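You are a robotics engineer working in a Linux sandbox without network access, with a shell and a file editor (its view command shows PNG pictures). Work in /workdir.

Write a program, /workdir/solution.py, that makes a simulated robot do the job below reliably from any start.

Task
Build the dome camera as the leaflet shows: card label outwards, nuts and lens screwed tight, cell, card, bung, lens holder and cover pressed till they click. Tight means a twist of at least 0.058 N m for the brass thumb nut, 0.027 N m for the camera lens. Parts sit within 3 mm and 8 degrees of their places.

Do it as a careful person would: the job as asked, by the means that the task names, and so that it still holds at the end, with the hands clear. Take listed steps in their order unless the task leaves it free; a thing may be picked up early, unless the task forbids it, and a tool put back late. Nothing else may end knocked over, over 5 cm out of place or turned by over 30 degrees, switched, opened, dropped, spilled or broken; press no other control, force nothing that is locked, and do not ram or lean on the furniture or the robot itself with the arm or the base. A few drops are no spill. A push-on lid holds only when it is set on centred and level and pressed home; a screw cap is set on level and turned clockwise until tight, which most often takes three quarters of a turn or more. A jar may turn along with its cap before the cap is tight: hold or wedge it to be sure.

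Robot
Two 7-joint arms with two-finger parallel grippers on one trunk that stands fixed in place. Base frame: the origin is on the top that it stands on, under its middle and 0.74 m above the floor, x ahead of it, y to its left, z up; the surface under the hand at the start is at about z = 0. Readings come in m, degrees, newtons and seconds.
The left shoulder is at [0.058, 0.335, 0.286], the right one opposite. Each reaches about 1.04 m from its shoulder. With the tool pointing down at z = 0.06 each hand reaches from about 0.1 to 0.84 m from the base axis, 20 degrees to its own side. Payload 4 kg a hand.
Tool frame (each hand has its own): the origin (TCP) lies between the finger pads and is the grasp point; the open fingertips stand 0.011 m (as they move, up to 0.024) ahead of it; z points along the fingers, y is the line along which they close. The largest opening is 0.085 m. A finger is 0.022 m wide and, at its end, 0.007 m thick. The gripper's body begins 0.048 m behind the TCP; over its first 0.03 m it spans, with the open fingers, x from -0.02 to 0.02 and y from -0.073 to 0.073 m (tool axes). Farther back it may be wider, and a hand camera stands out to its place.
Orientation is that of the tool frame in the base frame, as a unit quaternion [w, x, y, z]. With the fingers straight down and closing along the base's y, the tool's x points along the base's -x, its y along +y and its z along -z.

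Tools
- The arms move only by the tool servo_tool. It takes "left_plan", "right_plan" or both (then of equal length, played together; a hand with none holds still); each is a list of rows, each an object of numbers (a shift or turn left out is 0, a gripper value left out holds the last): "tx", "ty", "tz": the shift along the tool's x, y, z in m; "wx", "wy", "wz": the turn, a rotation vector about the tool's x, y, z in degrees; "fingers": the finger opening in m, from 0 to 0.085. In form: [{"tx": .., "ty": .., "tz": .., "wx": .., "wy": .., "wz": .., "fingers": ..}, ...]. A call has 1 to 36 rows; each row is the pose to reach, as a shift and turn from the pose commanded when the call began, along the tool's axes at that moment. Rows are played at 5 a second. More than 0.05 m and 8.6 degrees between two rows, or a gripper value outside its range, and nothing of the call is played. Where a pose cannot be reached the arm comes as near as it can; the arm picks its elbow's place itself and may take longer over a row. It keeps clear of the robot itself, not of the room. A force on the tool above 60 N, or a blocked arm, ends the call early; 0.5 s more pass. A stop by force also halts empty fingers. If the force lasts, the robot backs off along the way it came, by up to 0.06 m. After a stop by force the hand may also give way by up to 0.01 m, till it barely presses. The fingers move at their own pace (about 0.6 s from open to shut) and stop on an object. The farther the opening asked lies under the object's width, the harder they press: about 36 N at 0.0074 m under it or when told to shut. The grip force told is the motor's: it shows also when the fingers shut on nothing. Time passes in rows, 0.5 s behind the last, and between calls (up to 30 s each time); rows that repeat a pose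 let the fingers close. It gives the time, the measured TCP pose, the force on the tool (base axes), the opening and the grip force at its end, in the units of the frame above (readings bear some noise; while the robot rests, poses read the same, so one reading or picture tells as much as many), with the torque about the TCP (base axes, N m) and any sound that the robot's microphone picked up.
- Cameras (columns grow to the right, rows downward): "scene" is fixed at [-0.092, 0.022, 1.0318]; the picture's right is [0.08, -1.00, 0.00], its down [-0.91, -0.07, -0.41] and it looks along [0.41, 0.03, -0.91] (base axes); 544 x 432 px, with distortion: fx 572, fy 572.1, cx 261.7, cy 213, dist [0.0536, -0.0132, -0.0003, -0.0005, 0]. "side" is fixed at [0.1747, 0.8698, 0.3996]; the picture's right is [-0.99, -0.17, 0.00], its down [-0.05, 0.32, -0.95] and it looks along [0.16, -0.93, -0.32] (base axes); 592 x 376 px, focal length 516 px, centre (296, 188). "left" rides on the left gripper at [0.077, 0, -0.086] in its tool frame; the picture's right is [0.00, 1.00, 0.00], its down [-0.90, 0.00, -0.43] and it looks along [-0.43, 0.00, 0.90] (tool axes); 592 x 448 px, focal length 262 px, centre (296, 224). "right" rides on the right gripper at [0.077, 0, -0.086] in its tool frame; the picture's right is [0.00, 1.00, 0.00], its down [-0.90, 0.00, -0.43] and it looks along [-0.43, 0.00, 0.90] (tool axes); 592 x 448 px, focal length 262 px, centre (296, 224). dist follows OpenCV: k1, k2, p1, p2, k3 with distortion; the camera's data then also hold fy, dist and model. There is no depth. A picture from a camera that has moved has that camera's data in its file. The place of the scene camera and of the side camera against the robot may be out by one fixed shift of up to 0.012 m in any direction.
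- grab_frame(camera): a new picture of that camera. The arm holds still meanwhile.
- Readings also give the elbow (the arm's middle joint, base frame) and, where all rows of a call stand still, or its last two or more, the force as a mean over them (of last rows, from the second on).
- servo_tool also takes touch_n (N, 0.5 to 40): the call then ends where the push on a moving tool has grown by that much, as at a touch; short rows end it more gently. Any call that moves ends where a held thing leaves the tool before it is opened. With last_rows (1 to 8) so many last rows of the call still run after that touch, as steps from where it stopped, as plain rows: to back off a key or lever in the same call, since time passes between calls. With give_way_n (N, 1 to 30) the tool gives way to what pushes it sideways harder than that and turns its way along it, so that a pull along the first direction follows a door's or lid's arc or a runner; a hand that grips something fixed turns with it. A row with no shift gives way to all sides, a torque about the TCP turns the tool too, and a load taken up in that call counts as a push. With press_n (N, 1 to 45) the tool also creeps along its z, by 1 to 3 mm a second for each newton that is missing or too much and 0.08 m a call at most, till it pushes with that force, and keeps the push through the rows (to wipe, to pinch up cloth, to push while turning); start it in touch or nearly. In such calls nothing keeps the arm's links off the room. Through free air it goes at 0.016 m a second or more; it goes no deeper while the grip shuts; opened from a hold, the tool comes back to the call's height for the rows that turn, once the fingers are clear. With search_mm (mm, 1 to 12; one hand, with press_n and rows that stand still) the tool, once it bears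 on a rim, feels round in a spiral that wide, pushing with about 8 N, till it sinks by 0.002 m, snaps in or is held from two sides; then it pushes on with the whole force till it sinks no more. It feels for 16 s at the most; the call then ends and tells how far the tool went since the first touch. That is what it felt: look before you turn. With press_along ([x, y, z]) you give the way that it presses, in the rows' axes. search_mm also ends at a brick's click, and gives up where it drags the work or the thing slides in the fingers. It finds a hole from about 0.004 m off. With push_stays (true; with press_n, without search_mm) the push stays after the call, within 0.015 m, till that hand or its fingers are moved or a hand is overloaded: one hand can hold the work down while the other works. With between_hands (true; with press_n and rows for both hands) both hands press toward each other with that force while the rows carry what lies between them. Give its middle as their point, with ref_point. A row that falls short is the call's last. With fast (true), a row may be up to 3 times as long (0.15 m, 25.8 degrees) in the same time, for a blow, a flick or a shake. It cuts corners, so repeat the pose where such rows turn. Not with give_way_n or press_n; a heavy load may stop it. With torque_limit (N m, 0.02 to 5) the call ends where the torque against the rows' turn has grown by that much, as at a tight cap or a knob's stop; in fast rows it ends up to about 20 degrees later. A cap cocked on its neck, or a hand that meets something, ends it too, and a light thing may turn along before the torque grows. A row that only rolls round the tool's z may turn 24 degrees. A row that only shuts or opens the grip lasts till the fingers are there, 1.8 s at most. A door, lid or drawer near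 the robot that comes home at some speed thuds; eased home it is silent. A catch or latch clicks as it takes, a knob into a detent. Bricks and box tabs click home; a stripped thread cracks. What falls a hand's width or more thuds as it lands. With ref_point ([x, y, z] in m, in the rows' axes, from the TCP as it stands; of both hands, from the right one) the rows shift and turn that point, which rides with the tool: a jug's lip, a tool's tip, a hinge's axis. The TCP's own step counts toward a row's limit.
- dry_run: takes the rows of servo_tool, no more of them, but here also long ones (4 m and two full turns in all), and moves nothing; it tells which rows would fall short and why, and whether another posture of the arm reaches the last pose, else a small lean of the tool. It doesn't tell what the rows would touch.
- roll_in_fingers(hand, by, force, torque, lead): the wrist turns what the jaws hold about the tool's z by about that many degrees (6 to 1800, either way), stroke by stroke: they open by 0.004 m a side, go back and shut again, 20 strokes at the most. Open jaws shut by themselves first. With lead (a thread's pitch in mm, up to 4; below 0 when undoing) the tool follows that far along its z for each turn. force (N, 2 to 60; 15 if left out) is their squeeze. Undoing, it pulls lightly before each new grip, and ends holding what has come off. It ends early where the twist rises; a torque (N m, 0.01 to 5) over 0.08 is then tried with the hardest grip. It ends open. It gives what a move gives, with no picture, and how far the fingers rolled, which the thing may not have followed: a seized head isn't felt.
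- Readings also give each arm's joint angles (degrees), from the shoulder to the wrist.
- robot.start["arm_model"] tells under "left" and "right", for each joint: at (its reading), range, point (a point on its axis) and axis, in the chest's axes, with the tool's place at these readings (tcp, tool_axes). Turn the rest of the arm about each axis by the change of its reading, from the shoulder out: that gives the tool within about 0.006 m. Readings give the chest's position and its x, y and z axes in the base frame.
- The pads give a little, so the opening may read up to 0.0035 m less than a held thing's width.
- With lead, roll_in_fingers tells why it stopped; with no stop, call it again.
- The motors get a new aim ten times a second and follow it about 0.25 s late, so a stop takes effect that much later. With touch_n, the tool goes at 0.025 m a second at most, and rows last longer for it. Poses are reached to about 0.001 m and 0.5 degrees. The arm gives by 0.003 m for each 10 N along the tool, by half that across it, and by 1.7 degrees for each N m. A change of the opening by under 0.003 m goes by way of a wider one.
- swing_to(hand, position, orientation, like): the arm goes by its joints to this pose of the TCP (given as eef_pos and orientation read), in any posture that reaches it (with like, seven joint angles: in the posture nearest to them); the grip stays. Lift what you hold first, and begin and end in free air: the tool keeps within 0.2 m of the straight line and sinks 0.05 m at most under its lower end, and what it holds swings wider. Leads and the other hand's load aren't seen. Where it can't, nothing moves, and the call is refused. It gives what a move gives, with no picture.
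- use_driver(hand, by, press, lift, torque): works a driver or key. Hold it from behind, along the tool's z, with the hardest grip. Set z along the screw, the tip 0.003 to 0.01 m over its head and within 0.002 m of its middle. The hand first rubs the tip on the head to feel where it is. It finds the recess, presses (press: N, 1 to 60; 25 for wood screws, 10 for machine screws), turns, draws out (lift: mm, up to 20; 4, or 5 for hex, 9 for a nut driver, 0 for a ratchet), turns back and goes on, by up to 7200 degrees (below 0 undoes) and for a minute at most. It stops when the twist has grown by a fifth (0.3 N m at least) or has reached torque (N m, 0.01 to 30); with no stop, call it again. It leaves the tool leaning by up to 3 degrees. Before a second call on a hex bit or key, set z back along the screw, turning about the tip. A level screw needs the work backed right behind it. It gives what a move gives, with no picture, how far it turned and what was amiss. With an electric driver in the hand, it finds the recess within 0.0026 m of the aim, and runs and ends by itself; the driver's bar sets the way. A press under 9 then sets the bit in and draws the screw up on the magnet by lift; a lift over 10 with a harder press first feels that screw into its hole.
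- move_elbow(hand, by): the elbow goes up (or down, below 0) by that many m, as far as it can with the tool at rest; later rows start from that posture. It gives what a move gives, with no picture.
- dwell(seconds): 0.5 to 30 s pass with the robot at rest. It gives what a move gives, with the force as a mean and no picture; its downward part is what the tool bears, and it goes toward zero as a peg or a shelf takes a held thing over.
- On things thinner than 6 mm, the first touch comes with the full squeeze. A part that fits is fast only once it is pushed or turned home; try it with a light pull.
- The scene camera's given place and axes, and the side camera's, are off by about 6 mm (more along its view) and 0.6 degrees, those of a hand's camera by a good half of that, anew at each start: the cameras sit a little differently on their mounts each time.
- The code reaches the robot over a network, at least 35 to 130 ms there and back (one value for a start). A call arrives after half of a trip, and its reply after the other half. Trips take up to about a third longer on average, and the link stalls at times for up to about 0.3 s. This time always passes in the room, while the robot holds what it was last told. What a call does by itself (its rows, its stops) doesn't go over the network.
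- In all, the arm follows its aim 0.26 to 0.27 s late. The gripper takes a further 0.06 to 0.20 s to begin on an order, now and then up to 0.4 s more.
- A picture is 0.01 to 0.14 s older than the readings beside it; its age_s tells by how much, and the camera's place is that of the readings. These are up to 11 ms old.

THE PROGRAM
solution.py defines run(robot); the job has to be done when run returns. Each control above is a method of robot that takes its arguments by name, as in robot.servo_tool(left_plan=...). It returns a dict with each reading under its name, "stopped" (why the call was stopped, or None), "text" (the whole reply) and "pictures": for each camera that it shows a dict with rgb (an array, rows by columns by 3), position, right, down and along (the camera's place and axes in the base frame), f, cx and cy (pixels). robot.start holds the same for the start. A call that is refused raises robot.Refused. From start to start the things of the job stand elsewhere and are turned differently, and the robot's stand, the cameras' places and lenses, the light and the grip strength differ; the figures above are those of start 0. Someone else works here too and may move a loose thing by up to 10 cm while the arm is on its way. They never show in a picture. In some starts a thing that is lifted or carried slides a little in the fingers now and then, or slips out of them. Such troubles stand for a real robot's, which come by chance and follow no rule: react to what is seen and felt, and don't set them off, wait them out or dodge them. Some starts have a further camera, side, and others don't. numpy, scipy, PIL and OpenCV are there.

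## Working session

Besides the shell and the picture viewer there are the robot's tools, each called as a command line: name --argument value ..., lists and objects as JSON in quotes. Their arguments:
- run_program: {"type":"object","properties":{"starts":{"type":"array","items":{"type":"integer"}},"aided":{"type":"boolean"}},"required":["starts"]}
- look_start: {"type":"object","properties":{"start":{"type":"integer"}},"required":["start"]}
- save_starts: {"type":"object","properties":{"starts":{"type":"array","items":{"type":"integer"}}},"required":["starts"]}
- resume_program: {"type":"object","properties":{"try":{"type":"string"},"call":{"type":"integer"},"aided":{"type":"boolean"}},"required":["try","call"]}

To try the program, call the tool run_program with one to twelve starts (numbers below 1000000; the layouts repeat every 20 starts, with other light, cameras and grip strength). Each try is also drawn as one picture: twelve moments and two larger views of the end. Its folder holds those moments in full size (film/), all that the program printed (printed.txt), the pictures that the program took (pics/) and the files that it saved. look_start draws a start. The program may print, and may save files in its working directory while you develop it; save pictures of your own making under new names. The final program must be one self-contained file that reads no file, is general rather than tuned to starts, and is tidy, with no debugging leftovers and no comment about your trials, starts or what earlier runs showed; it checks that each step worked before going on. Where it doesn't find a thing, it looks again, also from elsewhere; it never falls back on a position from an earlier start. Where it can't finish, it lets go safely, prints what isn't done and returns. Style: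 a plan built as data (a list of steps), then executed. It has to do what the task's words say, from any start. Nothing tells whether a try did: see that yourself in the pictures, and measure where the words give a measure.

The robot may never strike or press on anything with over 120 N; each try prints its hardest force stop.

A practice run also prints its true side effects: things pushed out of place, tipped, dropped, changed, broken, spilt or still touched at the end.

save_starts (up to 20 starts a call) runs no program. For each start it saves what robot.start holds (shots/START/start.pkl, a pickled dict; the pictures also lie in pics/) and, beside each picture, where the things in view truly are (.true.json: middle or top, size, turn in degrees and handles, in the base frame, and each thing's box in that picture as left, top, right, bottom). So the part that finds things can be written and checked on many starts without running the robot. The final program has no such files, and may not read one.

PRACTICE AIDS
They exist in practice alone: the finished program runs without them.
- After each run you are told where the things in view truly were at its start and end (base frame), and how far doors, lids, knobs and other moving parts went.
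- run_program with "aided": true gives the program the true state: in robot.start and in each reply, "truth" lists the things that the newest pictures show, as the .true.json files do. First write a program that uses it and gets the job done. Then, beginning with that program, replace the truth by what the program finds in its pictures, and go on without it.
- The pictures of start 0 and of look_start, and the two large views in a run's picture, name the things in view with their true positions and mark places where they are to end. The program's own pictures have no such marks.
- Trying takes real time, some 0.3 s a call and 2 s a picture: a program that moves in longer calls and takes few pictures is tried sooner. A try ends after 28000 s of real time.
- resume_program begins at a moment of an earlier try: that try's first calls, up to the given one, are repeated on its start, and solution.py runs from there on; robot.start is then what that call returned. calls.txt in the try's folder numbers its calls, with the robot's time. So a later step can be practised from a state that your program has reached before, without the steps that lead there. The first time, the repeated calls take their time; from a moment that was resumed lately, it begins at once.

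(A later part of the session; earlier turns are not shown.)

```bash
cd /workdir; cat src/e_bench.py src/f_find.py
```

```text
# ---------------------------------------------------------------- the work place

TABLE = block((-900, 900), (-900, 900), (-50, 0))
MAT = block((-115, 185), (-380, 380), (0, MAT_Z / MM))
WALLS = [block((-600, 600), (-900, -610), (0, 1500)), block((395, 900), (-900, 900), (0, 1500))]
LEAFLET = [block((0, 100), ys, zs).moved(Pose(mm(206, 0, 5), turn(Y * 30)))
           for ys, zs in (((-205, 208), (0, 35)), ((-225, 228), (35, 310)))]
STANDS = ([post(0, 0, 66, (8, 14)), block((62, 84), (-20, 20), (8, 18)), post(8, -200, 10, (8, 20)), post(-65, 305, 10, (8, 20)),
           post(10, -135, 8, (8, 24)), block((-69, -61), (235, 265), (8, 20))]
          + [block((66, 78), (-10, 10), (8, 16)).moved(Pose(np.zeros(3), turn(Z * yaw))) for yaw in (45, 135, 225, 315)]
          + [block((-5, 35), (y - 20, y + 20), (8, 17)) for y in (165, 265)])
HOMES = {CARD: (-65, 250, 8.3), BLUE_BOARD: (15, 165, 17.3), GREEN_BOARD: (15, 265, 17.3), RING: (10, -135, 17.3)}
CAMERA_AT = mm(77, 0, -86)
CAMERA_AXES = np.array([[0, 1, 0], [-0.903, 0, -0.43], [-0.43, 0, 0.903]]).T


class Bench:
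    """What is known of the work place. The kit's mat, its stands and the room are placed from the base as first seen."""

    def __init__(self):
        self.mat = self.base = None
        self.loose, self.fitted, self.fixtures = [], [], []

    def set_base(self, pose):
        self.mat, self.base = Pose(pose.at), Pose(pose.at)
        self.fixtures = self.on_mat([TABLE, MAT] + LEAFLET + WALLS + STANDS)

    def on_mat(self, solids):
        return [solid.moved(self.mat) for solid in solids] if self.mat else []

    def built(self):
        """The base and the parts fitted to it, whose poses are kept in the base's frame."""
        pieces = BASE.pieces + [solid for part in self.fitted for solid in part.solids()]
        return [piece.moved(self.base) for piece in pieces] if self.base else []

    def assembly(self):
        pieces = [solid for part in self.fitted for solid in part.solids() if solid.paint]
        return Part(Kind("assembly", BASE.pieces + pieces), self.base)

    def everything(self, but=None):
        return TRUNK + self.fixtures + self.built() + [solid for part in self.loose if part is not but for solid in part.solids()]

    def floors(self, point):
        """The heights on which a small part near that point may rest, the one right under it first."""
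        columns = point * [1, 1, 0] + np.r_[[np.zeros(3)], circle(4) * 0.007]
        tops = [(solid.bounds[1][2], solid) for solid in self.fixtures + self.built() if min(solid.half[:2]) > 0.016]
        heights = [max(top for top, solid in tops + [(0, TABLE)]
                       if top < 0.05 and solid.distance((column + Z * (top - 1e-4))[None])[0] < 0) for column in columns]
        return list(dict.fromkeys(np.round(heights, 4)))

    def missing(self):
        kinds = [part.kind for part in self.loose + self.fitted]
        return [kind for kind in KIT if kinds.count(kind) < kind.count]

    def occupants(self, part):
        """The loose parts that are believed to be where this one is."""
        return [other for other in self.loose
                if np.linalg.norm(other.middle - part.middle) < 0.7 * (other.kind.radius + part.kind.radius)]

    def note(self, part):
        """Takes in a loose part. It ousts what was believed in its place, and a doubtful one too many of its kind."""
        self.loose = [other for other in self.loose if other not in self.occupants(part)] + [part]
        alike = sorted((other for other in self.loose if other.kind is part.kind and other is not part),
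                       key=lambda other: (other.checked, other.score))
        if alike and sum(other.kind is part.kind for other in self.loose + self.fitted) > part.kind.count:
            self.loose.remove(alike[0])


class Hand(Arm):
    """An arm with its camera."""

    def __init__(self, link, name, bench):
        super().__init__(link, name, bench.everything)
        self.bench, self.camera, self.width = bench, Camera(), 0.0

    def look(self, covers=()):
        """A picture, in which what lies behind the robot itself, the leaflet and those covers is masked."""
        self.rest()
        picture = self.link.call("grab_frame", camera=self.name)["pictures"][self.name]
        hiding = [solid.moved(self.pose) for solid in hand_blocks(self.opening)[:9]] + self.body()[:14] + self.other.body()
        return View(dict(picture, position=self.pose.place(CAMERA_AT)), self.camera, hiding + TRUNK + list(covers))

    @property
    def foot(self):
        """The height of the held part's foot."""
        return (self.pose @ self.load.pose).at[2]

    def holds(self):
        return self.load is not None and abs(self.opening - self.width) < min(0.003, self.width / 2)

    def can_reach(self, pose, opening, onward=(), but=None):
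        """Whether the arm has a posture for the pose and the onward path while the other arm is parked."""
        solids = self.bench.everything(but) + self.other.parked_body()
        return self.posture_for(pose, solids, self.shape(opening), onward, 1.75 * ROOM) is not None

    def effort(self, pose):
        """About how many seconds it takes this hand to get there."""
        unparking = 8 * (self.other.pose.at[2] < PARK_Z - 0.05)
        roll = abs(wrap(pose.yaw - heading(pose.at - self.shoulder) - 180))
        folding = max(0, 0.3 - flat_distance(pose.backed(0.31).at, self.shoulder))
        return (unparking + np.linalg.norm(pose.at - self.aim.at) * 5 + abs(wrap(pose.yaw - self.aim.yaw)) / 40
                + max(0, roll - 120) / 10 + 80 * folding)

    def go(self, pose, fingers=None, onward=()):
        self.other.park()
        self.travel(pose, fingers, onward)


def aimed(point, distance, yaw, lean=0):
    """The tool pose that has the point in the middle of the hand's picture."""
    axes = tool_axes(yaw, lean)
    return Pose(point - axes @ (CAMERA_AXES[:, 2] * distance + CAMERA_AT), axes)


def in_frame(pose, points):
    """Which points a picture from that tool pose would show well."""
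    local = (pose @ Pose(CAMERA_AT, CAMERA_AXES)).local(points)
    across, down = (local[:, :2] / np.maximum(local[:, 2:], 0.01)).T
    clear = (down < 0.1) | ((np.abs(across) < 0.25) & (down < 0.55))
    return (np.abs(across) < 1) & (down > -0.75) & clear & (np.linalg.norm(local, axis=1) < SIGHT - 0.03)


# ---------------------------------------------------------------- finding the parts

FAINT, LIKELY, PLAIN, SURE = 0.1, 0.15, 0.27, 0.45


class Finder:
    """Looks for the base and the parts, and keeps the bench's knowledge of them true."""

    def __init__(self, hands, bench):
        self.hands, self.bench, self.rounds = hands, bench, 0

    def survey(self):
        """Finds the base and then all the parts. Those that the kit holds in stands are expected there."""
        self.find_base()
        self.bench.loose = [Part(kind, self.bench.mat @ Pose(mm(*home))) for kind, home in HOMES.items()]
        self.search()

    def find_base(self):
        views = []
        for x, y in ((0.33, 0.2), (0.42, 0.14), (0.28, 0.3)):
            for hand in sorted(self.hands, key=lambda hand: -hand.pose.at[1] * hand.side):
                hand.travel(Pose(np.array([x, y * hand.side, 0.27]), tool_axes(0)), WIDE)
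                views.append(hand.look())
            base = find_base(views[-2:])
            if base.score > 0.12 and self.calibrate(base):
                return
        raise Trouble("the base is not to be seen")

    def calibrate(self, base):
        """Looks at the base from all round with each hand. That tells how the cameras sit, and the base's true place."""
        self.bench.set_base(base.pose)
        found = []
        for hand in self.hands:
            hand.splay = np.degrees(np.arcsin(np.clip((base.pose.at[1] * hand.side + 0.065) / 0.28, 0, 0.85)))
        for hand in self.hands:
            views = []
            for yaw, lean in ((0, 0), (60, 25), (90, -25), (180, 0), (135, 25)):
                with suppress(Trouble):
                    hand.go(aimed(base.pose.at + Z * 0.02, 0.19, yaw * hand.side, lean))
                    views.append(hand.look())
            found.append(calibrate(views, hand.camera, base) if len(views) > 2 else Part(BASE, base.pose))
        self.bench.set_base(Pose(np.mean([part.pose.at for part in found], axis=0)))
        return min(part.score for part in found) > 0.35

    def follow_base(self, hand, covering=()):
        """The base has some play in its nest, so it is fitted anew to a close picture. Gives that picture."""
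        view = hand.look([solid.moved(hand.pose) for solid in hand.load.solids()] if hand.load else [])
        assembly = best_shift([view], self.bench.assembly(), spots(0.004, 0.001), covering)
        assembly = rated([view], align([view], assembly, (1, 1, 0, 0, 0, 0.7), covering=covering), covering)
        if assembly.score > LIKELY:
            self.bench.base = assembly.pose
        return view

    def shift_of(self, part, view):
        """How far the part truly is from its noted place, in a picture from right above it."""
        if part.kind in (CARD, COVER):
            return np.zeros(3)
        seen = rated([view], align([view], best_shift([view], part, spots(0.003, 0.0005)), (1, 1, 0, 0, 0, 0)))
        if seen.score < FAINT:
            raise Trouble("it is no longer there")
        return seen.pose.at - part.pose.at

    def confirm(self, hand, fitted):
        """Checks by sight that a part just let go sits at its place on the base. If not, it counts as loose again."""
        bench = self.bench
        views = [self.follow_base(hand, Part(fitted.kind, bench.base @ fitted.pose).solids())]
        part = Part(fitted.kind, bench.base @ fitted.pose)
        for _ in range(2):
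            seen = best_shift(views, part, np.outer(np.arange(-1, 22, 0.5) * MM, Z), bench.built())
            if seen.score > FAINT and seen.pose.at[2] < part.pose.at[2] + 0.0025:
                return
            views = self.close_views(part)
        bench.note(seen)
        raise Trouble("it is not seen in its place")

    def scout(self, centre, radius):
        """Pictures that together show the ground within the radius of the centre."""
        bench = self.bench
        cells = bench.mat.at + np.array(list(product(np.arange(-0.34, 0.28, 0.02), np.arange(-0.48, 0.49, 0.02), [0.012])))
        tall = bench.on_mat(LEAFLET) + TRUNK + [hand.column for hand in self.hands]
        cells = cells[(cells[:, 0] > 0) & (flat_distance(cells, centre) < radius)
                      & np.all([solid.distance(cells) > 0.01 for solid in tall], axis=0)]
        aims = bench.mat.at + np.array(list(product(np.arange(-0.25, 0.2, 0.07), np.arange(-0.4, 0.41, 0.08), [0.012])))
        twist, self.rounds = 17 * self.rounds, self.rounds + 1
        poses = [aimed(aim, 0.24, yaw + twist) for aim in aims[flat_distance(aims, centre) < radius + 0.1]
                 for yaw in range(0, 360, 45)]
        options = list(product(self.hands, poses))
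        framed = np.array([in_frame(pose, cells) for _, pose in options]).reshape(len(options), len(cells))
        wanted, views = np.ones(len(cells)), []
        while len(views) < 24 and len(cells) and (framed @ wanted).max() > min(2.5, 0.03 * len(cells)):
            gains = framed @ wanted / np.array([12 + hand.effort(pose) for hand, pose in options])
            for index in np.argsort(-gains)[:np.count_nonzero(gains > 0.3 * gains.max())]:
                (hand, pose), expected = options[index], framed[index].copy()
                framed[index] = False
                with suppress(Trouble):
                    if hand.can_reach(pose, WIDE):
                        hand.go(pose, WIDE)
                        views.append(hand.look(bench.on_mat(LEAFLET)))
                        wanted *= np.where(self.bares(views[-1], cells), 0.01, np.where(expected, 0.5, 1))
                        break
        return views

    def bares(self, view, points):
        """Which points the picture shows, and not behind the cover."""
        covers = [solid for part in self.bench.loose if part.kind is COVER for solid in part.solids()]
        rays = np.linspace(points, view.pose.at, 24)[:12].reshape(-1, 3)
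        hidden = np.any([(solid.distance(rays) < 0).reshape(12, -1) for solid in covers] + [np.zeros((12, len(points)))], axis=(0, 1))
        return view.shows(points) & ~hidden

    def guesses(self, views, kinds, odd):
        """The best fit of each kind to each thing that stands out in the pictures, the best first."""
        bench, found = self.bench, []
        known = [solid for part in bench.loose if part.checked or part.kind not in SCATTERED for solid in part.solids()]
        for kind in kinds:
            scale, height = (1, 0.012) if kind.radius < 0.02 else (3, MAT_Z + 0.7 * kind.height)
            points = []
            for point in np.vstack([view.blobs(scale, height) for view in views] + [np.empty((0, 3))]):
                if all(flat_distance(point, other) > 0.008 for other in points) and clearance(known, point[None]) > 0.002:
                    points.append(point)
            for point in points:
                near = sorted((view for view in views if view.shows(point[None])[0]),
                              key=lambda view: np.linalg.norm(view.pose.at - point))[:2]
                if near:
                    floor = bench.floors(point)[0]
                    found.append(fit(near, [resting(kind, axes, point, floor) for axes in stances(kind, odd)], 0.014 + 0.1 * kind.radius))
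        placed = [bench.base.place(part.middle) for part in bench.fitted if part.kind in kinds]
        return sorted((part for part in found if part.score > LIKELY
                       and all(np.linalg.norm(part.middle - middle) > 0.008 for middle in placed)), key=lambda part: -part.score)

    def search(self, around=None):
        """Looks till every part of the kit is accounted for: near that point first, then everywhere, then once more."""
        bench = self.bench
        for centre, radius in [(around, 0.125), (around, 0.19)] * (around is not None) + [(bench.mat.at, 1)] * 2:
            views, doubted = self.scout(centre, radius), []
            for large, odd in ((True, False), (False, False), (False, True)):
                kinds = [kind for kind in bench.missing() if (kind.radius > 0.02) == large]
                for guess in self.guesses(views, kinds, odd):
                    rivals = bench.occupants(guess)
                    if guess.kind not in bench.missing() or any(rival.checked or rival.kind is guess.kind for rival in rivals):
                        continue
                    if guess.score > SURE and not (odd or rivals):
                        bench.note(guess)
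                    elif guess.score > max([PLAIN * (not odd)] + [0.7 * rival.score for rival in rivals]):
                        tried = [other for other in doubted if other.kind is guess.kind]
                        if len(tried) < 6 and all(flat_distance(other.middle, guess.middle) > 0.015 for other in tried):
                            doubted.append(guess)
                            self.inspect(guess)
            if not bench.missing():
                return

    def close_views(self, part):
        """Two pictures of the part from different sides."""
        point, views = part.middle, []
        distances = np.array([0.16, 0.21, 0.27]) + part.kind.height * (part.kind is COVER)
        options = [(hand, aimed(point, distance, yaw, lean), 4 * rank + abs(lean) / 8) for hand in self.hands
                   for rank, distance in enumerate(distances) for yaw in range(0, 360, 30) for lean in (0, 20, -25, -45)]
        solids = [solid for solid in self.bench.everything() if solid.distance(point[None])[0] > 0.002 and solid.bounds[1][2] > 0.03]
        solids = [solid for solid in solids if not any(np.allclose(solid.pose.at, own.pose.at) for own in part.solids())]

        def cost(option):
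            hand, pose, penalty = option
            apart = min([90] + [angle_between(pose.place(CAMERA_AT) - point, view.pose.at - point) for view in views])
            return hand.effort(pose) + penalty + max(0, 35 - apart)

        for _ in range(2):
            options.sort(key=cost)
            while options:
                hand, pose, _ = options.pop(0)
                ray = np.linspace(point, pose.place(CAMERA_AT), 30)[3:]
                with suppress(Trouble):
                    if clearance(solids, ray, below=0) > 0.005 and hand.can_reach(pose, WIDE):
                        hand.go(pose, WIDE)
                        views.append(hand.look())
                        break
        if not views:
            raise Trouble(f"no hand gets a look at the {part.kind.name}")
        return views

    def identify(self, views, guess):
        """The kind and the stance that fit best to close pictures of a guess."""
        point = guess.middle

        def best_of(kind, odd):
            poses = [resting(kind, axes, point, floor) for floor in self.bench.floors(point) for axes in stances(kind, odd)]
            return fit(views, poses + [guess] * (kind is guess.kind), 0.007)

        if guess.kind in SCATTERED:
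            part = best(best_of(kind, False) for kind in SCATTERED)
            part = best([part] + [best_of(kind, True) for kind in {guess.kind, part.kind}])
        else:
            part = fit(views, [guess], 0.004)
            part = part if part.score > PLAIN else best([best_of(guess.kind, False), best_of(guess.kind, True)])
        free = rated(views, align(views, part, (1.5, 1.5, 1.5, 6, 6, 3), reaches=(3, 2, 1.5)))
        if free.score > part.score + 0.03 and angle_between(free.pose.axes[:, 2], part.pose.axes[:, 2]) > 4:
            part = free
        return self.right_way(views, part, guess) if part.kind in SCATTERED else part

    def right_way(self, views, part, guess):
        """Decides which end is the top. In doubt it is as it was, or up, or away from the mat off which the part fell."""
        offset = part.middle - self.bench.on_mat([MAT])[0].pose.at
        outward = unit(offset - np.clip(offset, -MAT.half, MAT.half)) * [1, 1, 0]
        expected = 2 * guess.pose.axes[:, 2] * guess.checked + Z + 0.5 * outward

        def likelihood(option):
            marks = rate(views, Part(GROOVES, option.pose), covering=option.solids()) if part.kind is CAPSULE else rate(views, option)
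            return marks[0] + 0.04 * np.sign(option.pose.axes[:, 2] @ expected)

        return max(part, part.reversed(), key=likelihood)

    def inspect(self, guess):
        """Takes a close look at a guess and notes what truly is there. Gives that part, or None."""
        bench = self.bench
        part = self.identify(self.close_views(guess), guess)
        bench.loose = [other for other in bench.loose if other not in bench.occupants(guess)]
        if part.score < (PLAIN if part.kind in SCATTERED else LIKELY):
            return None
        part.checked = True
        bench.note(part)
        return part

    def locate(self, kind):
        """A loose part of that kind, just seen from close by."""
        bench = self.bench
        for _ in range(6):
            parts = sorted((part for part in bench.loose if part.kind is kind), key=lambda part: (part.pose.tilt > 10, -part.score))
            if not parts:
                self.search()
                if not any(part.kind is kind for part in bench.loose):
                    break
                continue
            part = self.inspect(parts[0])
            if part and part.kind is kind:
                return part
            self.search(parts[0].middle)
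        raise Trouble(f"the {kind.name} is not to be found")
```

```bash
cd /workdir; cat src/g_plan.py src/h_build.py
```

```text
# ---------------------------------------------------------------- choosing a grasp

APPROACH, LIFT = 0.06, 0.02


@dataclass
class Grip:
    """How a kind of part is held.

    In mm: its width between the pads, the band of its height on which they can bear, and the fingertips' height over
    its foot. In degrees: the turn after which it fits its place again, and the yaws and leans that the hand may take.
    """
    width: float
    band: tuple
    tips: float
    symmetry: int = 15
    yaws: tuple = (0,)
    leans: tuple = (0,)

    def opening(self, spare=0):
        return min(WIDE, (self.width + spare) * MM)

    @property
    def spins(self):
        return [Pose(np.zeros(3), turn(Z * yaw)) for yaw in range(0, 360, self.symmetry)]


GRIPS = {
    CELL: Grip(14, (0, 25), 14),
    CAPSULE: Grip(13, (0, 24), 12),
    BUNG: Grip(18.8, (9, 19), 11),
    CARD: Grip(2.1, (0, 32), 20, 360, (90, -90), (0, 10, -10, 20, -20, 30, -30)),
    BLUE_BOARD: Grip(56, (0, 1.6), -3, 360, (90, -90)),
    GREEN_BOARD: Grip(56, (0, 1.6), -3, 360, (90, -90)),
    SPACER: Grip(12, (0, 12), 4),
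    NUT: Grip(13.8, (0, 10), 5.3),
    HOLDER: Grip(20, (0, 10), 5.5, 90),
    RING: Grip(50, (0, 5), -1, 360, tuple(range(0, 360, 15))),
    LENS: Grip(20, (7, 20.5), 10),
    COLLAR: Grip(30.6, (0, 18), 6),
    COVER: Grip(53, (47, 65), 54),
}
TO_PICK, TO_RELEASE = 12, 3


def visit(pose):
    """The way down to a pose and off again."""
    lifted = pose.shifted(Z * LIFT)
    return [pose.backed(APPROACH / 2), pose, lifted, lifted.backed(APPROACH / 2), lifted.backed(APPROACH)]


def fingertips(*openings):
    """Points round the ends of the pads at these openings."""
    rim = mm(*[(x, 0, 0) for x in (-11, -4, 4, 11)], *product((-11, 11), [0], (-4, -8, -12, -16)))
    return np.vstack([rim + Y * side * (opening / 2 + thick) + Z * tip_reach(opening)
                      for opening, side, thick in product(openings, (1, -1), (0, 0.007))])


def plain_holds(kind):
    """The tool poses, in the part's frame, in which it can be fitted; each with a cost."""
    grip = GRIPS[kind]
    return [(abs(lean) / 4, Pose(Z * grip.tips * MM, tool_axes(yaw, lean)).backed(tip_reach(grip.opening())))
            for yaw, lean in product(grip.yaws, grip.leans)]


def slanted_holds(kind, pitch):
    """The tool poses at that pitch in the part's frame, each with the length (mm) over which the pads bear on the part."""
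    grip, axes = GRIPS[kind], tool_axes(0, pitch)
    line, tip = np.linspace(*grip.band, 21)[:, None] * Z * MM, tip_reach(grip.opening())
    for across, depth in product(np.arange(-13.5, 14, 1.5), np.arange(-3, 12, 1.0)):
        hold = Pose(line.mean(axis=0) - axes @ (mm(across, 0, -depth) + Z * tip), axes)
        x, _, z = hold.local(line).T
        bearing = np.ptp(grip.band) * np.mean((np.abs(x) < 0.010) & (z < tip - 0.001))
        if bearing >= 2:
            yield bearing, hold


@dataclass
class Move:
    """A way to carry a part: the tool's pose at the grasp, its pose in the part's frame, and the part's goal on the base."""
    hand: Hand
    part: Part
    grasp: Pose
    hold: Pose
    goal: Pose


class Planner:
    """Chooses the hand and the grasp for a part, and a new one after a grasp that went wrong."""

    def __init__(self, hands, bench):
        self.hands, self.bench, self.spoilt = hands, bench, []

    def ranked(self, hands, options, part, spare):
        """The options (cost, tool pose, details) that a hand can take without touching anything, the best first."""
        grip, barred = GRIPS[part.kind], set()
        solids = self.bench.everything(part) + [hand.column for hand in self.hands]
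        shape = np.vstack([hand_points(grip.opening()), hand_points(grip.opening(spare))])
        margins = np.clip((-0.02 - shape[:, 2]) * 0.15, 0, 0.008)
        queue = [(cost + hand.effort(pose) / 8 + self.doubt(hand, pose), index, False, hand, pose, details)
                 for index, (hand, (cost, pose, details)) in enumerate(product(hands, options))]
        heapify(queue)
        while queue:
            cost, index, measured, hand, pose, details = heappop(queue)
            place = (hand, *np.round(pose.at / 0.03), *np.round(pose.axes, 1).ravel())
            if place in barred:
                continue
            if not measured:
                gap = min(clearance(solids, pose.place(shape) + Z * rise, margins, below=0.0005) for rise in (0, LIFT))
                if gap > 0.0003:
                    heappush(queue, (cost + 10 * max(0, 1 - gap / 0.006) ** 2, index, True, hand, pose, details))
                continue
            if hand.can_reach(pose.backed(APPROACH), grip.opening(spare), visit(pose), part):
                yield hand, pose, details
            barred.add(place)

    def doubt(self, hand, pose):
        return 4 * sum(move.hand is hand and np.linalg.norm(move.grasp.at - pose.at) < 0.02
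                       and np.linalg.norm(rotvec_of(move.grasp.axes.T @ pose.axes)) < 35 for move in self.spoilt)

    def first_move(self, part, picks, goals_for):
        """The best of the picks (cost, tool pose, hold) for which a hand also gets to one of the goals for that hold."""
        hopeless = set()
        for hand, grasp, hold in self.ranked(self.hands, picks, part, TO_PICK):
            if (hand, id(hold)) not in hopeless:
                places = [(cost, self.bench.base @ goal @ hold, goal) for cost, goal in goals_for(hold)]
                places = [(cost + abs(wrap(pose.yaw - grasp.yaw)) / 120, pose, goal) for cost, pose, goal in places]
                for _, _, goal in self.ranked([hand], places, part, TO_RELEASE):
                    return Move(hand, part, grasp, hold, goal)
                hopeless.add((hand, id(hold)))
        return None

    def to_seat(self, part, seat):
        """A move that takes an upright part straight to its seat, or None."""
        spins = GRIPS[part.kind].spins
        picks = [(cost, part.pose @ spin @ hold, hold) for cost, hold in plain_holds(part.kind) for spin in spins]
        return self.first_move(part, picks * int(part.pose.tilt < 7), lambda hold: [(0, seat @ spin) for spin in spins])

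    def to_mat(self, part):
        """A move that stands the part up on a free spot of the mat, or else lays it down there; or None.

        A stubby part may be let go at a tilt, from which it rights itself.
        """
        kind, grip, picks, rests = part.kind, GRIPS[part.kind], [], {}
        tips = fingertips(grip.opening(TO_PICK), grip.opening())
        near = [solid for solid in self.bench.everything(part) if solid.distance(part.middle[None])[0] < kind.radius + 0.04]
        steady = 0.45 * np.degrees(np.arctan(kind.pieces[0].half[0] / (kind.height / 2)))
        tilts = [0] + [tilt for tilt in (10, -10, 20, -20, 90, -90) if part.pose.tilt > 45 and not steady < abs(tilt) < 90]
        for pitch in range(-180, 180, 10):
            fingers = tool_axes(0, pitch)[:, 2]
            spun = [pose for pose in (part.pose @ spin for spin in grip.spins) if pose.axes[2] @ fingers < -0.55 and abs(pose.axes[2, 1]) < 0.52]
            for tilt in [tilt for tilt in tilts if spun and -55 <= pitch - tilt <= 42]:
                up, holds = turn(Y * tilt)[2], []
                for bearing, hold in slanted_holds(kind, pitch):
                    drop = max(0, (kind.corners @ up).min() - (hold.place(tips) @ up).min() + 0.001)
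                    if drop < 0.0055:
                        holds.append((abs(tilt) ** 2 / 400 + abs(pitch - tilt) / 25 + drop / MM + 25 / bearing, hold))
                        rests[id(hold)] = hold, tilt, drop
                holds.sort(key=lambda option: option[0])
                points = np.reshape([hold.place(tips) for _, hold in holds], (-1, 3))
                for pose in spun:
                    gaps = np.min([solid.distance(pose.place(points)) for solid in near], axis=0).reshape(-1, len(tips))
                    slant = 12 * abs(pose.axes[2, 1]) + 4 * (1 + pose.axes[2] @ fingers)
                    picks += [(holds[i][0] + slant, pose @ holds[i][1], holds[i][1]) for i in np.flatnonzero(gaps.min(axis=1) > 0.001)[:6]]
        spots = self.free_spots(part)

        def goals_for(hold):
            _, tilt, drop = rests[id(hold)]
            return [(cost, self.bench.base.inverse() @ resting(kind, turn(Z * yaw) @ turn(Y * tilt), spot, MAT_Z + drop).pose)
                    for cost, spot in spots for yaw in range(0, 360, 30)]

        return self.first_move(part, picks, goals_for)

    def free_spots(self, part):
        """Places on the mat with room for a hand round the part, each with a cost that grows away from the base."""
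        bench = self.bench
        standing = [solid for solid in bench.everything(part) if solid.bounds[1][2] > MAT_Z + 0.002]
        grid = mm(*product(range(-80, 141, 30), range(-330, 331, 30), [12]))
        return [(10 * np.linalg.norm(offset), bench.mat.place(offset)) for offset in grid
                if clearance(standing, bench.mat.place(offset)[None], part.kind.radius + 0.028) > 0]


# ---------------------------------------------------------------- building

@dataclass
class Step:
    """A part goes to its seat on the base. Heights are those of its foot, in mm; at the mouth it first meets its socket.

    It is left lying, pressed till it clicks, or screwed on a thread of some pitch (mm) till the twist (N m) is reached.
    """
    kind: Kind
    place: tuple
    height: float
    mouth: float
    clicks: bool = False
    pitch: float = 0.0
    twist: float = 0.0

    @property
    def seat(self):
        return Pose(mm(*self.place, self.height))


class Builder:
    """Carries out the steps."""

    def __init__(self, robot):
        self.link, self.bench = Link(robot), Bench()
        self.hands = left, right = [Hand(self.link, name, self.bench) for name in ("left", "right")]
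        left.other, right.other = right, left
        self.finder, self.planner = Finder(self.hands, self.bench), Planner(self.hands, self.bench)

    def do(self, step):
        """Fits one part. A part that lies badly is first stood up on the mat; after a mishap it is looked for again."""
        for _ in range(12):
            part = self.finder.locate(step.kind)
            move = self.planner.to_seat(part, step.seat)
            direct, move = bool(move), move or self.planner.to_mat(part)
            if move is None:
                raise Trouble(f"no hand can take hold of the {step.kind.name}")
            try:
                self.pick(move)
                if direct:
                    return self.fit(move, step)
                self.set_down(move.hand, self.bench.base @ move.goal)
            except Trouble as trouble:
                print(f"Trying the {step.kind.name} again: {trouble}.")
                self.planner.spoilt.append(move)
                self.put_back(move)
        raise Trouble(f"the {step.kind.name} does not go into its place")

    def pick(self, move):
        hand, part, grip = move.hand, move.part, GRIPS[move.part.kind]
        opening = grip.opening(TO_PICK)
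        hand.go(move.grasp.backed(APPROACH), opening, visit(move.grasp))
        above = tip_reach(opening) + 0.006 - move.grasp.local(part.pose.place(part.kind.corners))[:, 2].min()
        hand.move(move.grasp.backed(above), opening)
        grasp = move.grasp.shifted(self.finder.shift_of(part, hand.look()))
        hand.settle(grasp.backed(above))
        hand.servo(between(hand.aim, grasp), touch_n=4)
        if np.linalg.norm(hand.pose.at - grasp.at) > 0.003:
            raise Trouble("the fingers met something")
        hand.settle(grasp)
        hand.grip(0)
        if abs(hand.opening - grip.opening()) > min(0.004, grip.opening() / 2):
            raise Trouble("it is not between the fingers")
        self.bench.loose.remove(part)
        hand.width = hand.opening
        hand.load = Part(part.kind, move.hold.inverse().shifted(hand.pose.local(grasp.at) * [1, 0, 1]))
        hand.servo(between(hand.aim, grasp.shifted(Z * LIFT)), touch_n=12)
        self.check_load(hand)
        if hand.pose.at[2] < grasp.at[2] + LIFT - 0.005:
            raise Trouble("it is stuck")
        hand.move(hand.aim.backed(APPROACH))

    def check_load(self, hand):
        if not hand.holds():
            raise Trouble("it slipped out of the fingers")

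    def bring(self, hand, goal, height):
        """Carries the held part till its foot is at that height over the goal."""
        last = goal @ hand.load.pose.inverse()
        hand.travel(last.shifted(Z * (height - goal.at[2])), onward=visit(last))
        self.check_load(hand)

    def lower(self, hand, goal, start):
        """Lowers the held part from that far above its goal till it bears on something."""
        last = goal @ hand.load.pose.inverse()
        hand.settle(last.shifted(Z * start), 0.0003)
        hand.servo([last.shifted(Z * rise) for rise in np.arange(start, -0.005, -0.002)[1:]], touch_n=3)
        self.check_load(hand)

    def press(self, hand, force, rows=8, **options):
        return hand.servo([hand.aim] * rows, press_n=force, press_along=(-hand.aim.axes[2]).tolist(), **options)

    def feel_in(self, hand, height, enough):
        """Feels for the socket unless the held part's foot is down to that height; it must at least get down enough."""
        for search in (3, 5):
            if hand.foot > (height if search == 3 else enough):
                self.press(hand, 6, 5, search_mm=search)
                self.check_load(hand)
        if hand.foot > enough:
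            raise Trouble("it does not find its socket")

    def release(self, hand, spare):
        """Takes the weight off, lets go and withdraws. Gives the part as it was left."""
        self.press(hand, 1, 6)
        part, hand.load = Part(hand.load.kind, hand.pose @ hand.load.pose, SURE, True), None
        hand.grip(GRIPS[part.kind].opening(spare))
        hand.move(hand.aim.backed(APPROACH))
        return part

    def set_down(self, hand, goal):
        """Sets the held part down on the mat, or where it came from."""
        self.bring(hand, goal, goal.at[2] + 0.04)
        self.lower(hand, goal, 0.02)
        if hand.load.kind in HOMES:
            self.feel_in(hand, goal.at[2] + 0.002, goal.at[2] + 0.004)
        self.bench.note(self.release(hand, TO_PICK))

    def put_back(self, move):
        """After a mishap: a part still held goes back to where it lay, and the hand comes clear."""
        hand = move.hand
        if hand.holds():
            with suppress(Trouble):
                hand.servo(between(hand.aim, hand.aim.shifted(Z * max(0.01, 0.085 - hand.foot))), touch_n=15)
                self.set_down(hand, move.grasp @ move.hold.inverse())
        if hand.holds():
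            hand.servo(between(hand.aim, hand.aim.shifted(-Z * hand.foot)), touch_n=3)
            self.bench.note(self.release(hand, TO_RELEASE))
            return
        if hand.load:
            below = (hand.pose @ hand.load.pose).at
            self.bench.note(resting(hand.load.kind, np.eye(3), below, self.bench.floors(below)[0]))
        hand.load = None
        if hand.pose.at[2] < EXITS[0][0] - 0.02:
            hand.grip(max(hand.opening, GRIPS[move.part.kind].opening(TO_RELEASE)))
            hand.move(hand.aim.backed(APPROACH))

    def fit(self, move, step):
        hand, bench = move.hand, self.bench
        top = max(solid.bounds[1][2] for solid in bench.built())
        self.bring(hand, bench.base @ move.goal, top + 0.012)
        self.finder.follow_base(hand)
        self.link.sounds.clear()
        self.lower(hand, bench.base @ move.goal, (step.mouth + 5 - step.height) * MM)
        if "snap" not in self.link.sounds:
            self.feel_in(hand, (step.height + 1.5) * MM, (step.mouth - 2) * MM)
        if step.clicks:
            self.click(hand, step)
        elif step.twist:
            self.screw(hand, step, move.goal)
        else:
            self.release(hand, TO_RELEASE)
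        part = Part(step.kind, move.goal)
        if not step.clicks:
            self.finder.confirm(hand, part)
        bench.fitted.append(part)

    def push_home(self, hand, forces):
        for force in forces:
            if "snap" not in self.link.sounds:
                self.press(hand, force)
        return "snap" in self.link.sounds

    def click(self, hand, step):
        """Presses the part till it clicks: in the grip, and if that fails with the shut fingertips."""
        home = self.push_home(hand, (8, 13, 18))
        part = self.release(hand, TO_RELEASE)
        if not home:
            top = Pose(part.pose.at * [1, 1, 0] + Z * (step.height * MM + step.kind.height), hand.aim.axes).backed(tip_reach(0))
            hand.move(top.shifted(Z * 0.02), 0)
            hand.servo(between(hand.aim, top), touch_n=3)
            home = self.push_home(hand, (15, 24, 34, 44))
            self.press(hand, 1, 6)
            hand.move(hand.aim.backed(APPROACH))
        if not home:
            self.bench.note(Part(step.kind, self.bench.base @ step.seat, SURE))
            raise Trouble("it does not click")

    def screw(self, hand, step, goal):
        """Turns the part on its thread till it is tight."""
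        self.press(hand, 2, 6)
        kind, upright, tight = hand.load.kind, hand.aim.axes, False
        for turns in (4, 2, 2, 2):
            reply = self.link.call("roll_in_fingers", hand=hand.name, by=360 * turns, force=20, torque=step.twist, lead=step.pitch)
            hand.aim = hand.pose
            tight = "twist" in (reply["stopped"] or "")
            if reply["stopped"]:
                break
        hand.load = None
        hand.grip(GRIPS[kind].opening(8))
        hand.move(hand.aim.backed(APPROACH))
        if not tight:
            self.bench.note(Part(kind, self.bench.base @ goal, SURE))
            raise Trouble("it does not come tight")

    def withdraw(self):
        for hand in self.hands:
            with suppress(Trouble):
                hand.park()


PLAN = [
    Step(CELL, (6, -45.3), 14, 24, clicks=True),
    Step(CAPSULE, (6, 45.3), 14, 23.5),
    Step(BUNG, (45.2, -22), 16.3, 23.5, clicks=True),
    Step(CARD, (-46.6, 0), 16, 29, clicks=True),
    Step(BLUE_BOARD, (0, 0), 20, 43),
    *(Step(SPACER, stud, 21.7, 43) for stud in STUDS),
    Step(GREEN_BOARD, (0, 0), 33.6, 43),
    *(Step(NUT, stud, 35.2, 43, pitch=0.8, twist=0.075) for stud in STUDS),
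    Step(HOLDER, (0, 0), 35.2, 39.2, clicks=True),
    Step(RING, (0, 0), 45.2, 55.2),
    Step(LENS, (0, 0), 48.2, 55.2, pitch=0.8, twist=0.04),
    Step(COLLAR, (0, 0), 50.2, 69.2),
    Step(COVER, (0, 0), 14, 24, clicks=True),
]


def run(robot):
    builder, remaining = Builder(robot), list(PLAN)
    try:
        builder.finder.survey()
        while remaining:
            builder.do(remaining[0])
            remaining.pop(0)
        print("The dome camera is built.")
    except Trouble as trouble:
        print(f"Stopped, because {trouble}. Not fitted: {', '.join(step.kind.name for step in remaining)}.")
    builder.withdraw()
```

```bash
cd /workdir; cat build lg; cat dev/rec.py; echo ------; cat dev/t11.py; echo -----; cat dev/ds.py; echo ----; cat dev/vx.py; echo ---; cat dev/mont.py; cat tru.py
```

```text
#!/bin/bash
# usage: build [dev files...]
cd /workdir; cat src/*.py "$@" > solution.py; python -m py_compile solution.py && wc -l solution.py
#!/bin/bash
# lg run from-pattern [n] [width] [exclude]
sed -E 's/ j3 -?[0-9]+ j7 -?[0-9]+//; s/ +/ /g; s/np.float64//g; s/; the commanded pose is now the measured one//; s/; the commanded pose now lies on the row.s line, as far along as the tool got//g; s/\{.stopped in row[^}]*\}//; s/stopped in row ([0-9]+) \((left|right) hand\)/S\1/g; s/the force on the tool changed by as much as was asked/touch/g; s/it sank and bears again, or is held from two sides/sank/g; s/the (left|right) tool went since the first touch/went/g;s/([0-9]\.[0-9][0-9])[0-9]{3,}/\1/g' /workdir/runs/$1/log.txt | awk -v p="$2" '$0~p{f=1} f' | grep -vE "${5:-PIC|dwell}" | head -${3:-60} | cut -c1-${4:-200}

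# ---- development harness (never part of the final program)
import pickle as _pk, time as _tm
np.set_printoptions(precision=4, suppress=True, linewidth=170)
def extra(text):
    keep = [l for l in text.split('\n') if l.strip() and not l.startswith(('left_', 'right_', 'time', 'chest', 'left joints', 'right joints', 'hardest', 'stops so'))]
    return ' | '.join(keep)[:400]
class Recorder:
    def __init__(s, robot):
        s._r = robot; s.start = robot.start; s.Refused = robot.Refused; s.n = 0; s.pics = 0; s.tag = ''
        s.log = open('log.txt', 'w'); s.meta = open('meta.pkl', 'wb'); s.last = robot.start
        _pk.dump({k: v for k, v in robot.start.items() if k != 'pictures'}, s.meta)
    def note(s, *a):
        print('#', *a, file=s.log, flush=True)
    def __getattr__(s, name):
        def call(**k):
            try: r = getattr(s._r, name)(**k)
            except s.Refused as e:
                s.note('REFUSED', name, e); raise
            if name != 'dry_run': s.n += 1
            if 'left_eef_pos' in r: s.last = r
            if name == 'grab_frame':
                s.truth = r.get('truth') or []; c = k['camera']; m = {a: b for a, b in r['pictures'][c].items() if a != 'rgb'}
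                m.update(camera=c, index=s.pics, call=s.n, tag=s.tag, truth=r.get('truth'), reading={a: b for a, b in s.last.items() if a.startswith(('left_', 'right_'))})
                _pk.dump(m, s.meta); s.meta.flush()
                print(s.n, 'PIC', s.pics, c, s.tag, file=s.log, flush=True); s.pics += 1
            elif 'left_eef_pos' in r:
                h = k.get('hand') or ('left' if 'left_plan' in k else 'right' if 'right_plan' in k else getattr(s, 'h', 'right')); s.h = h
                q = r[h + '_orientation']; A = Rotation.from_quat(np.roll(q, -1)).as_matrix(); P = Pose(np.array(r[h + '_eef_pos']), A)
                o = {a: (round(b, 3) if isinstance(b, float) else b) for a, b in k.items() if not a.endswith('_plan') and a not in ('hand', 'position', 'orientation', 'like')}
                ex = {a: b for a, b in r.items() if not a.startswith(('left', 'right', 'chest')) and a not in ('text', 'pictures', 'truth', 'time', 'stopped', 'hardest press of base, trunk or arm so far', 'stops so far')}
                print(s.n, 't%.0f' % r['time'], name[:5], h[0], len(k.get(h + '_plan', [])), o or '', 'p', (P.at * 1000).round(1), 'yaw %.1f tilt %.1f' % (wrap(P.yaw), 180 - P.tilt), 'F', r[h + '_wrist_force'], 'Tz', r[h + '_torque'][2],
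                      'op %.1f g %.0f' % (r[h + '_opening'] * 1000, r[h + '_finger_force']), 'j3 %.0f j7 %.0f' % (r[h + '_joint angles'][2], r[h + '_joint angles'][6]), r['stopped'] or '', ex or '', extra(r['text']), file=s.log, flush=True)
            return r
        return call
------
from vx import *
cv2.setNumThreads(1)
rng=np.random.default_rng(0)
for r in RUNS[int(sys.argv[1]):10:2]:
    ms,l,A,cams,B,b=dataset(r);bench=Bench();bench.set_base(Pose(b));F=Finder([],bench);T={};out=[];t0=time.time()
    for m in ms:
        for t in m['truth']:
            if SHORT.get(t['name']) in KN: T[t['name'],tuple(np.round(t['centre'],2))]=t
    for t in T.values():
        k=KN[SHORT[t['name']]];c=np.array(t['centre']);cand=[]
        for m in ms:
            u,d=pj(m,c)
            if .1<d<.26+.1*(k is COVER) and 60<u[0]<530 and 60<u[1]<270 and any(np.allclose(q['centre'],c,atol=.003) for q in m['truth']): cand.append((float(d),m['index'],m))
        cand=[x[2] for x in sorted(cand)]
        if not cand: continue
        second=next((m for m in cand if angle_between(m['position']-c,cand[0]['position']-c)>25),None)
        vs=[mkview(m,l,A,cams[m['camera']]) for m in [cand[0],second] if m]
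        g=Part(k,Pose(b+mm(*HOMES[k]))) if k in HOMES else resting(k,np.eye(3),c+rng.normal(0,.001,3),bench.floors(c)[0])
        p=F.identify(vs,g);e=(p.middle-c)*1e3;bad=p.kind is not k or abs(p.pose.tilt-t['tilt'])>6 or np.abs(e).max()>1.6 or p.score<.3 or (k is HOLDER and abs(wrap(p.pose.yaw-t['yaw'],90))>3)
        out.append('%s%d %.2f'%(k.name[-4:],len(vs),p.score)+(' <<%s t%d/%d e%s ax%s>>'%(p.kind.name[-4:],p.pose.tilt,t['tilt'],e.round(1),p.pose.axes[:,2].round(1)) if bad or t['tilt']>5 else ''))
    print(r[-7:],'%.0fs'%(time.time()-t0),', '.join(out),flush=True)
-----
import sys,glob,pickle,cv2,numpy as np,os
sys.path.insert(0,'/workdir/dev'); from mont import mont
np.set_printoptions(precision=4,suppress=True,linewidth=170)
SHORT={'clock cell':'cell','drying capsule':'capsule','cable hole bung':'bung','memory card':'card','blue circuit board':'blue board','board spacer':'spacer','green sensor board':'green board','brass thumb nut':'nut','lens holder':'holder','night lamp ring':'ring','camera lens':'lens','lens collar':'collar','dome cover':'cover','dome camera base':'base','dome camera leaflet':'leaflet'}
def load(run):
    f=open(run+'/meta.pkl','rb');start=pickle.load(f);ms=[]
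    while True:
        try: ms.append(pickle.load(f))
        except Exception: break
    fs=[p for p in sorted(glob.glob(run+'/pics/*.png'),key=lambda p:int(os.path.basename(p).split('_')[0])) if not os.path.basename(p).startswith('000_')]
    fs=fs[len(fs)-len(ms):] if len(fs)>len(ms) else fs
    for m,p in zip(ms,fs): m['file']=p
    return start,ms[:len(fs)]
def rgb(m): return cv2.imread(m['file'])[...,::-1]
def pj(m,X):
    q=(np.array(X)-m['position'])@np.array([m['right'],m['down'],m['along']]).T
    return q[...,:2]/q[...,2:]*m['f']+[m['cx'],m['cy']],q[...,2]
def crop(m,X,half_m,size,gain=1.3):
    u,d=pj(m,X);h=half_m/d*m['f'];s=size/(2*h)
    M=np.array([[s,0,size/2-s*u[0]],[0,s,size/2-s*u[1]]])
    return np.clip(cv2.warpAffine(cv2.imread(m['file']),M,(size,size),flags=cv2.INTER_CUBIC)*gain,0,255).astype(np.uint8)
RUNS=sorted(glob.glob('/workdir/runs/00[567]_*'))
----
import time,os
os.environ['OMP_NUM_THREADS']=os.environ['OPENBLAS_NUM_THREADS']='1'
from ds import *
import ds
for f in sorted(glob.glob('/workdir/src/*.py')): exec(compile(open(f).read().replace('from dataclasses','from dataclasses'),f,'exec'),globals())
KN={'cell':CELL,'capsule':CAPSULE,'bung':BUNG,'card':CARD,'blue board':BLUE_BOARD,'spacer':SPACER,'green board':GREEN_BOARD,'nut':NUT,'holder':HOLDER,'ring':RING,'lens':LENS,'collar':COLLAR,'cover':COVER}
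class FR:
    def __init__(s,start): s.start=start
def arms_of(start):
    l=Link(FR(start));A={h:Arm(l,h,list) for h in('left','right')};A['left'].other=A['right'];A['right'].other=A['left'];return l,A
def mkview(m,l,A,cam,extra=()):
    l.reading=m['reading'];a=A[m['camera']]
    c,r=a.balls(a.joints)
    hid=[s.moved(a.pose) for s in hand_blocks(a.opening)[:9]]+[Solid(Pose(x),np.full(3,y),True) for x,y in zip(c[:30:2],r[:30:2])]+a.other.body()+TRUNK+list(extra)
    v=View(dict(m,rgb=ds.rgb(m),position=a.pose.place(CAMERA_AT)),cam,hid);v.m=m;v.tool=a.pose;return v
def show(v,parts,X,half,size,gain=1.5,covering=()):
    u=v.project(np.array(X));h=half/v.pose.local(np.array(X))[2]*v.focus;s=size/(2*h)
    M=np.array([[s,0,size/2-s*u[0]],[0,s,size/2-s*u[1]]])
    im=np.clip(cv2.warpAffine(cv2.imread(v.m['file']),M,(size,size),flags=cv2.INTER_CUBIC)*gain,0,255).astype(np.uint8)
    for p in parts:
        pts=outline(p.kind,p.pose.local(v.pose.at),[c.moved(p.pose.inverse()) for c in covering])[0];px=v.project(p.pose.place(pts));fr=lookup(v.free,px[None])[0]
        for q,f in zip(px@M[:,:2].T+M[:,2],fr): cv2.circle(im,tuple(np.round(q).astype(int).tolist()),1,(0,0,255) if f>.99 else (255,0,0),-1)
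    return im
def dataset(r,cal={}):
    if not cal: cal.update(pickle.load(open('/workdir/v/cal.pkl','rb')))
    s,ms=load(r);l,A=arms_of(s);cams={};B={}
    for h in A:
        at,ax,cast,bp,ba,b=cal[r,h] if (r,h) in cal else pickle.load(open(f'{r}/cal_{h}.pkl','rb'));cams[h]=Camera();cams[h].offset=Pose(at,ax);cams[h].cast=cast;B[h]=Pose(bp,ba)
    return ms,l,A,cams,B,b
---
import sys,cv2,numpy as np
def mont(ims,out,cols=3,labels=None):
    H=max(i.shape[0] for i in ims);W=max(i.shape[1] for i in ims)
    rows=-(-len(ims)//cols)
    o=np.zeros((rows*H,cols*W,3),np.uint8)
    for j,im in enumerate(ims):
        im=np.ascontiguousarray(im)
        if labels: cv2.putText(im,str(labels[j]),(3,14),0,0.5,(0,255,255),1)
        o[j//cols*H:j//cols*H+im.shape[0],j%cols*W:j%cols*W+im.shape[1]]=im
    cv2.imwrite(out,o)
if __name__=='__main__':
    out,cols,sc=sys.argv[1],int(sys.argv[2]),float(sys.argv[3])
    fs=sys.argv[4:]
    mont([cv2.resize(cv2.imread(f),None,fx=sc,fy=sc,interpolation=cv2.INTER_CUBIC if sc>1 else cv2.INTER_AREA) for f in fs],out,cols,[f.split('/')[-1] for f in fs])
import json,glob
def things(i):
    d={}
    for f in glob.glob(f'shots/{i}/pics/*.true.json'):
        for t in json.load(open(f))['things']:
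            d[(t['name'],tuple(t['centre']))]=t
    return [d[k] for k in sorted(d)]
if __name__=='__main__':
  for i in range(20):
    print('---',i)
    for t in things(i):
        print('  ',t['name'][:14].ljust(14),t['centre'],t['yaw'],t['tilt'],t['foot_top_z'], t['size'] if i==0 else '',{k:v for k,v in t.items() if k not in('name','centre','yaw','tilt','foot_top_z','size','box')} or '')
```

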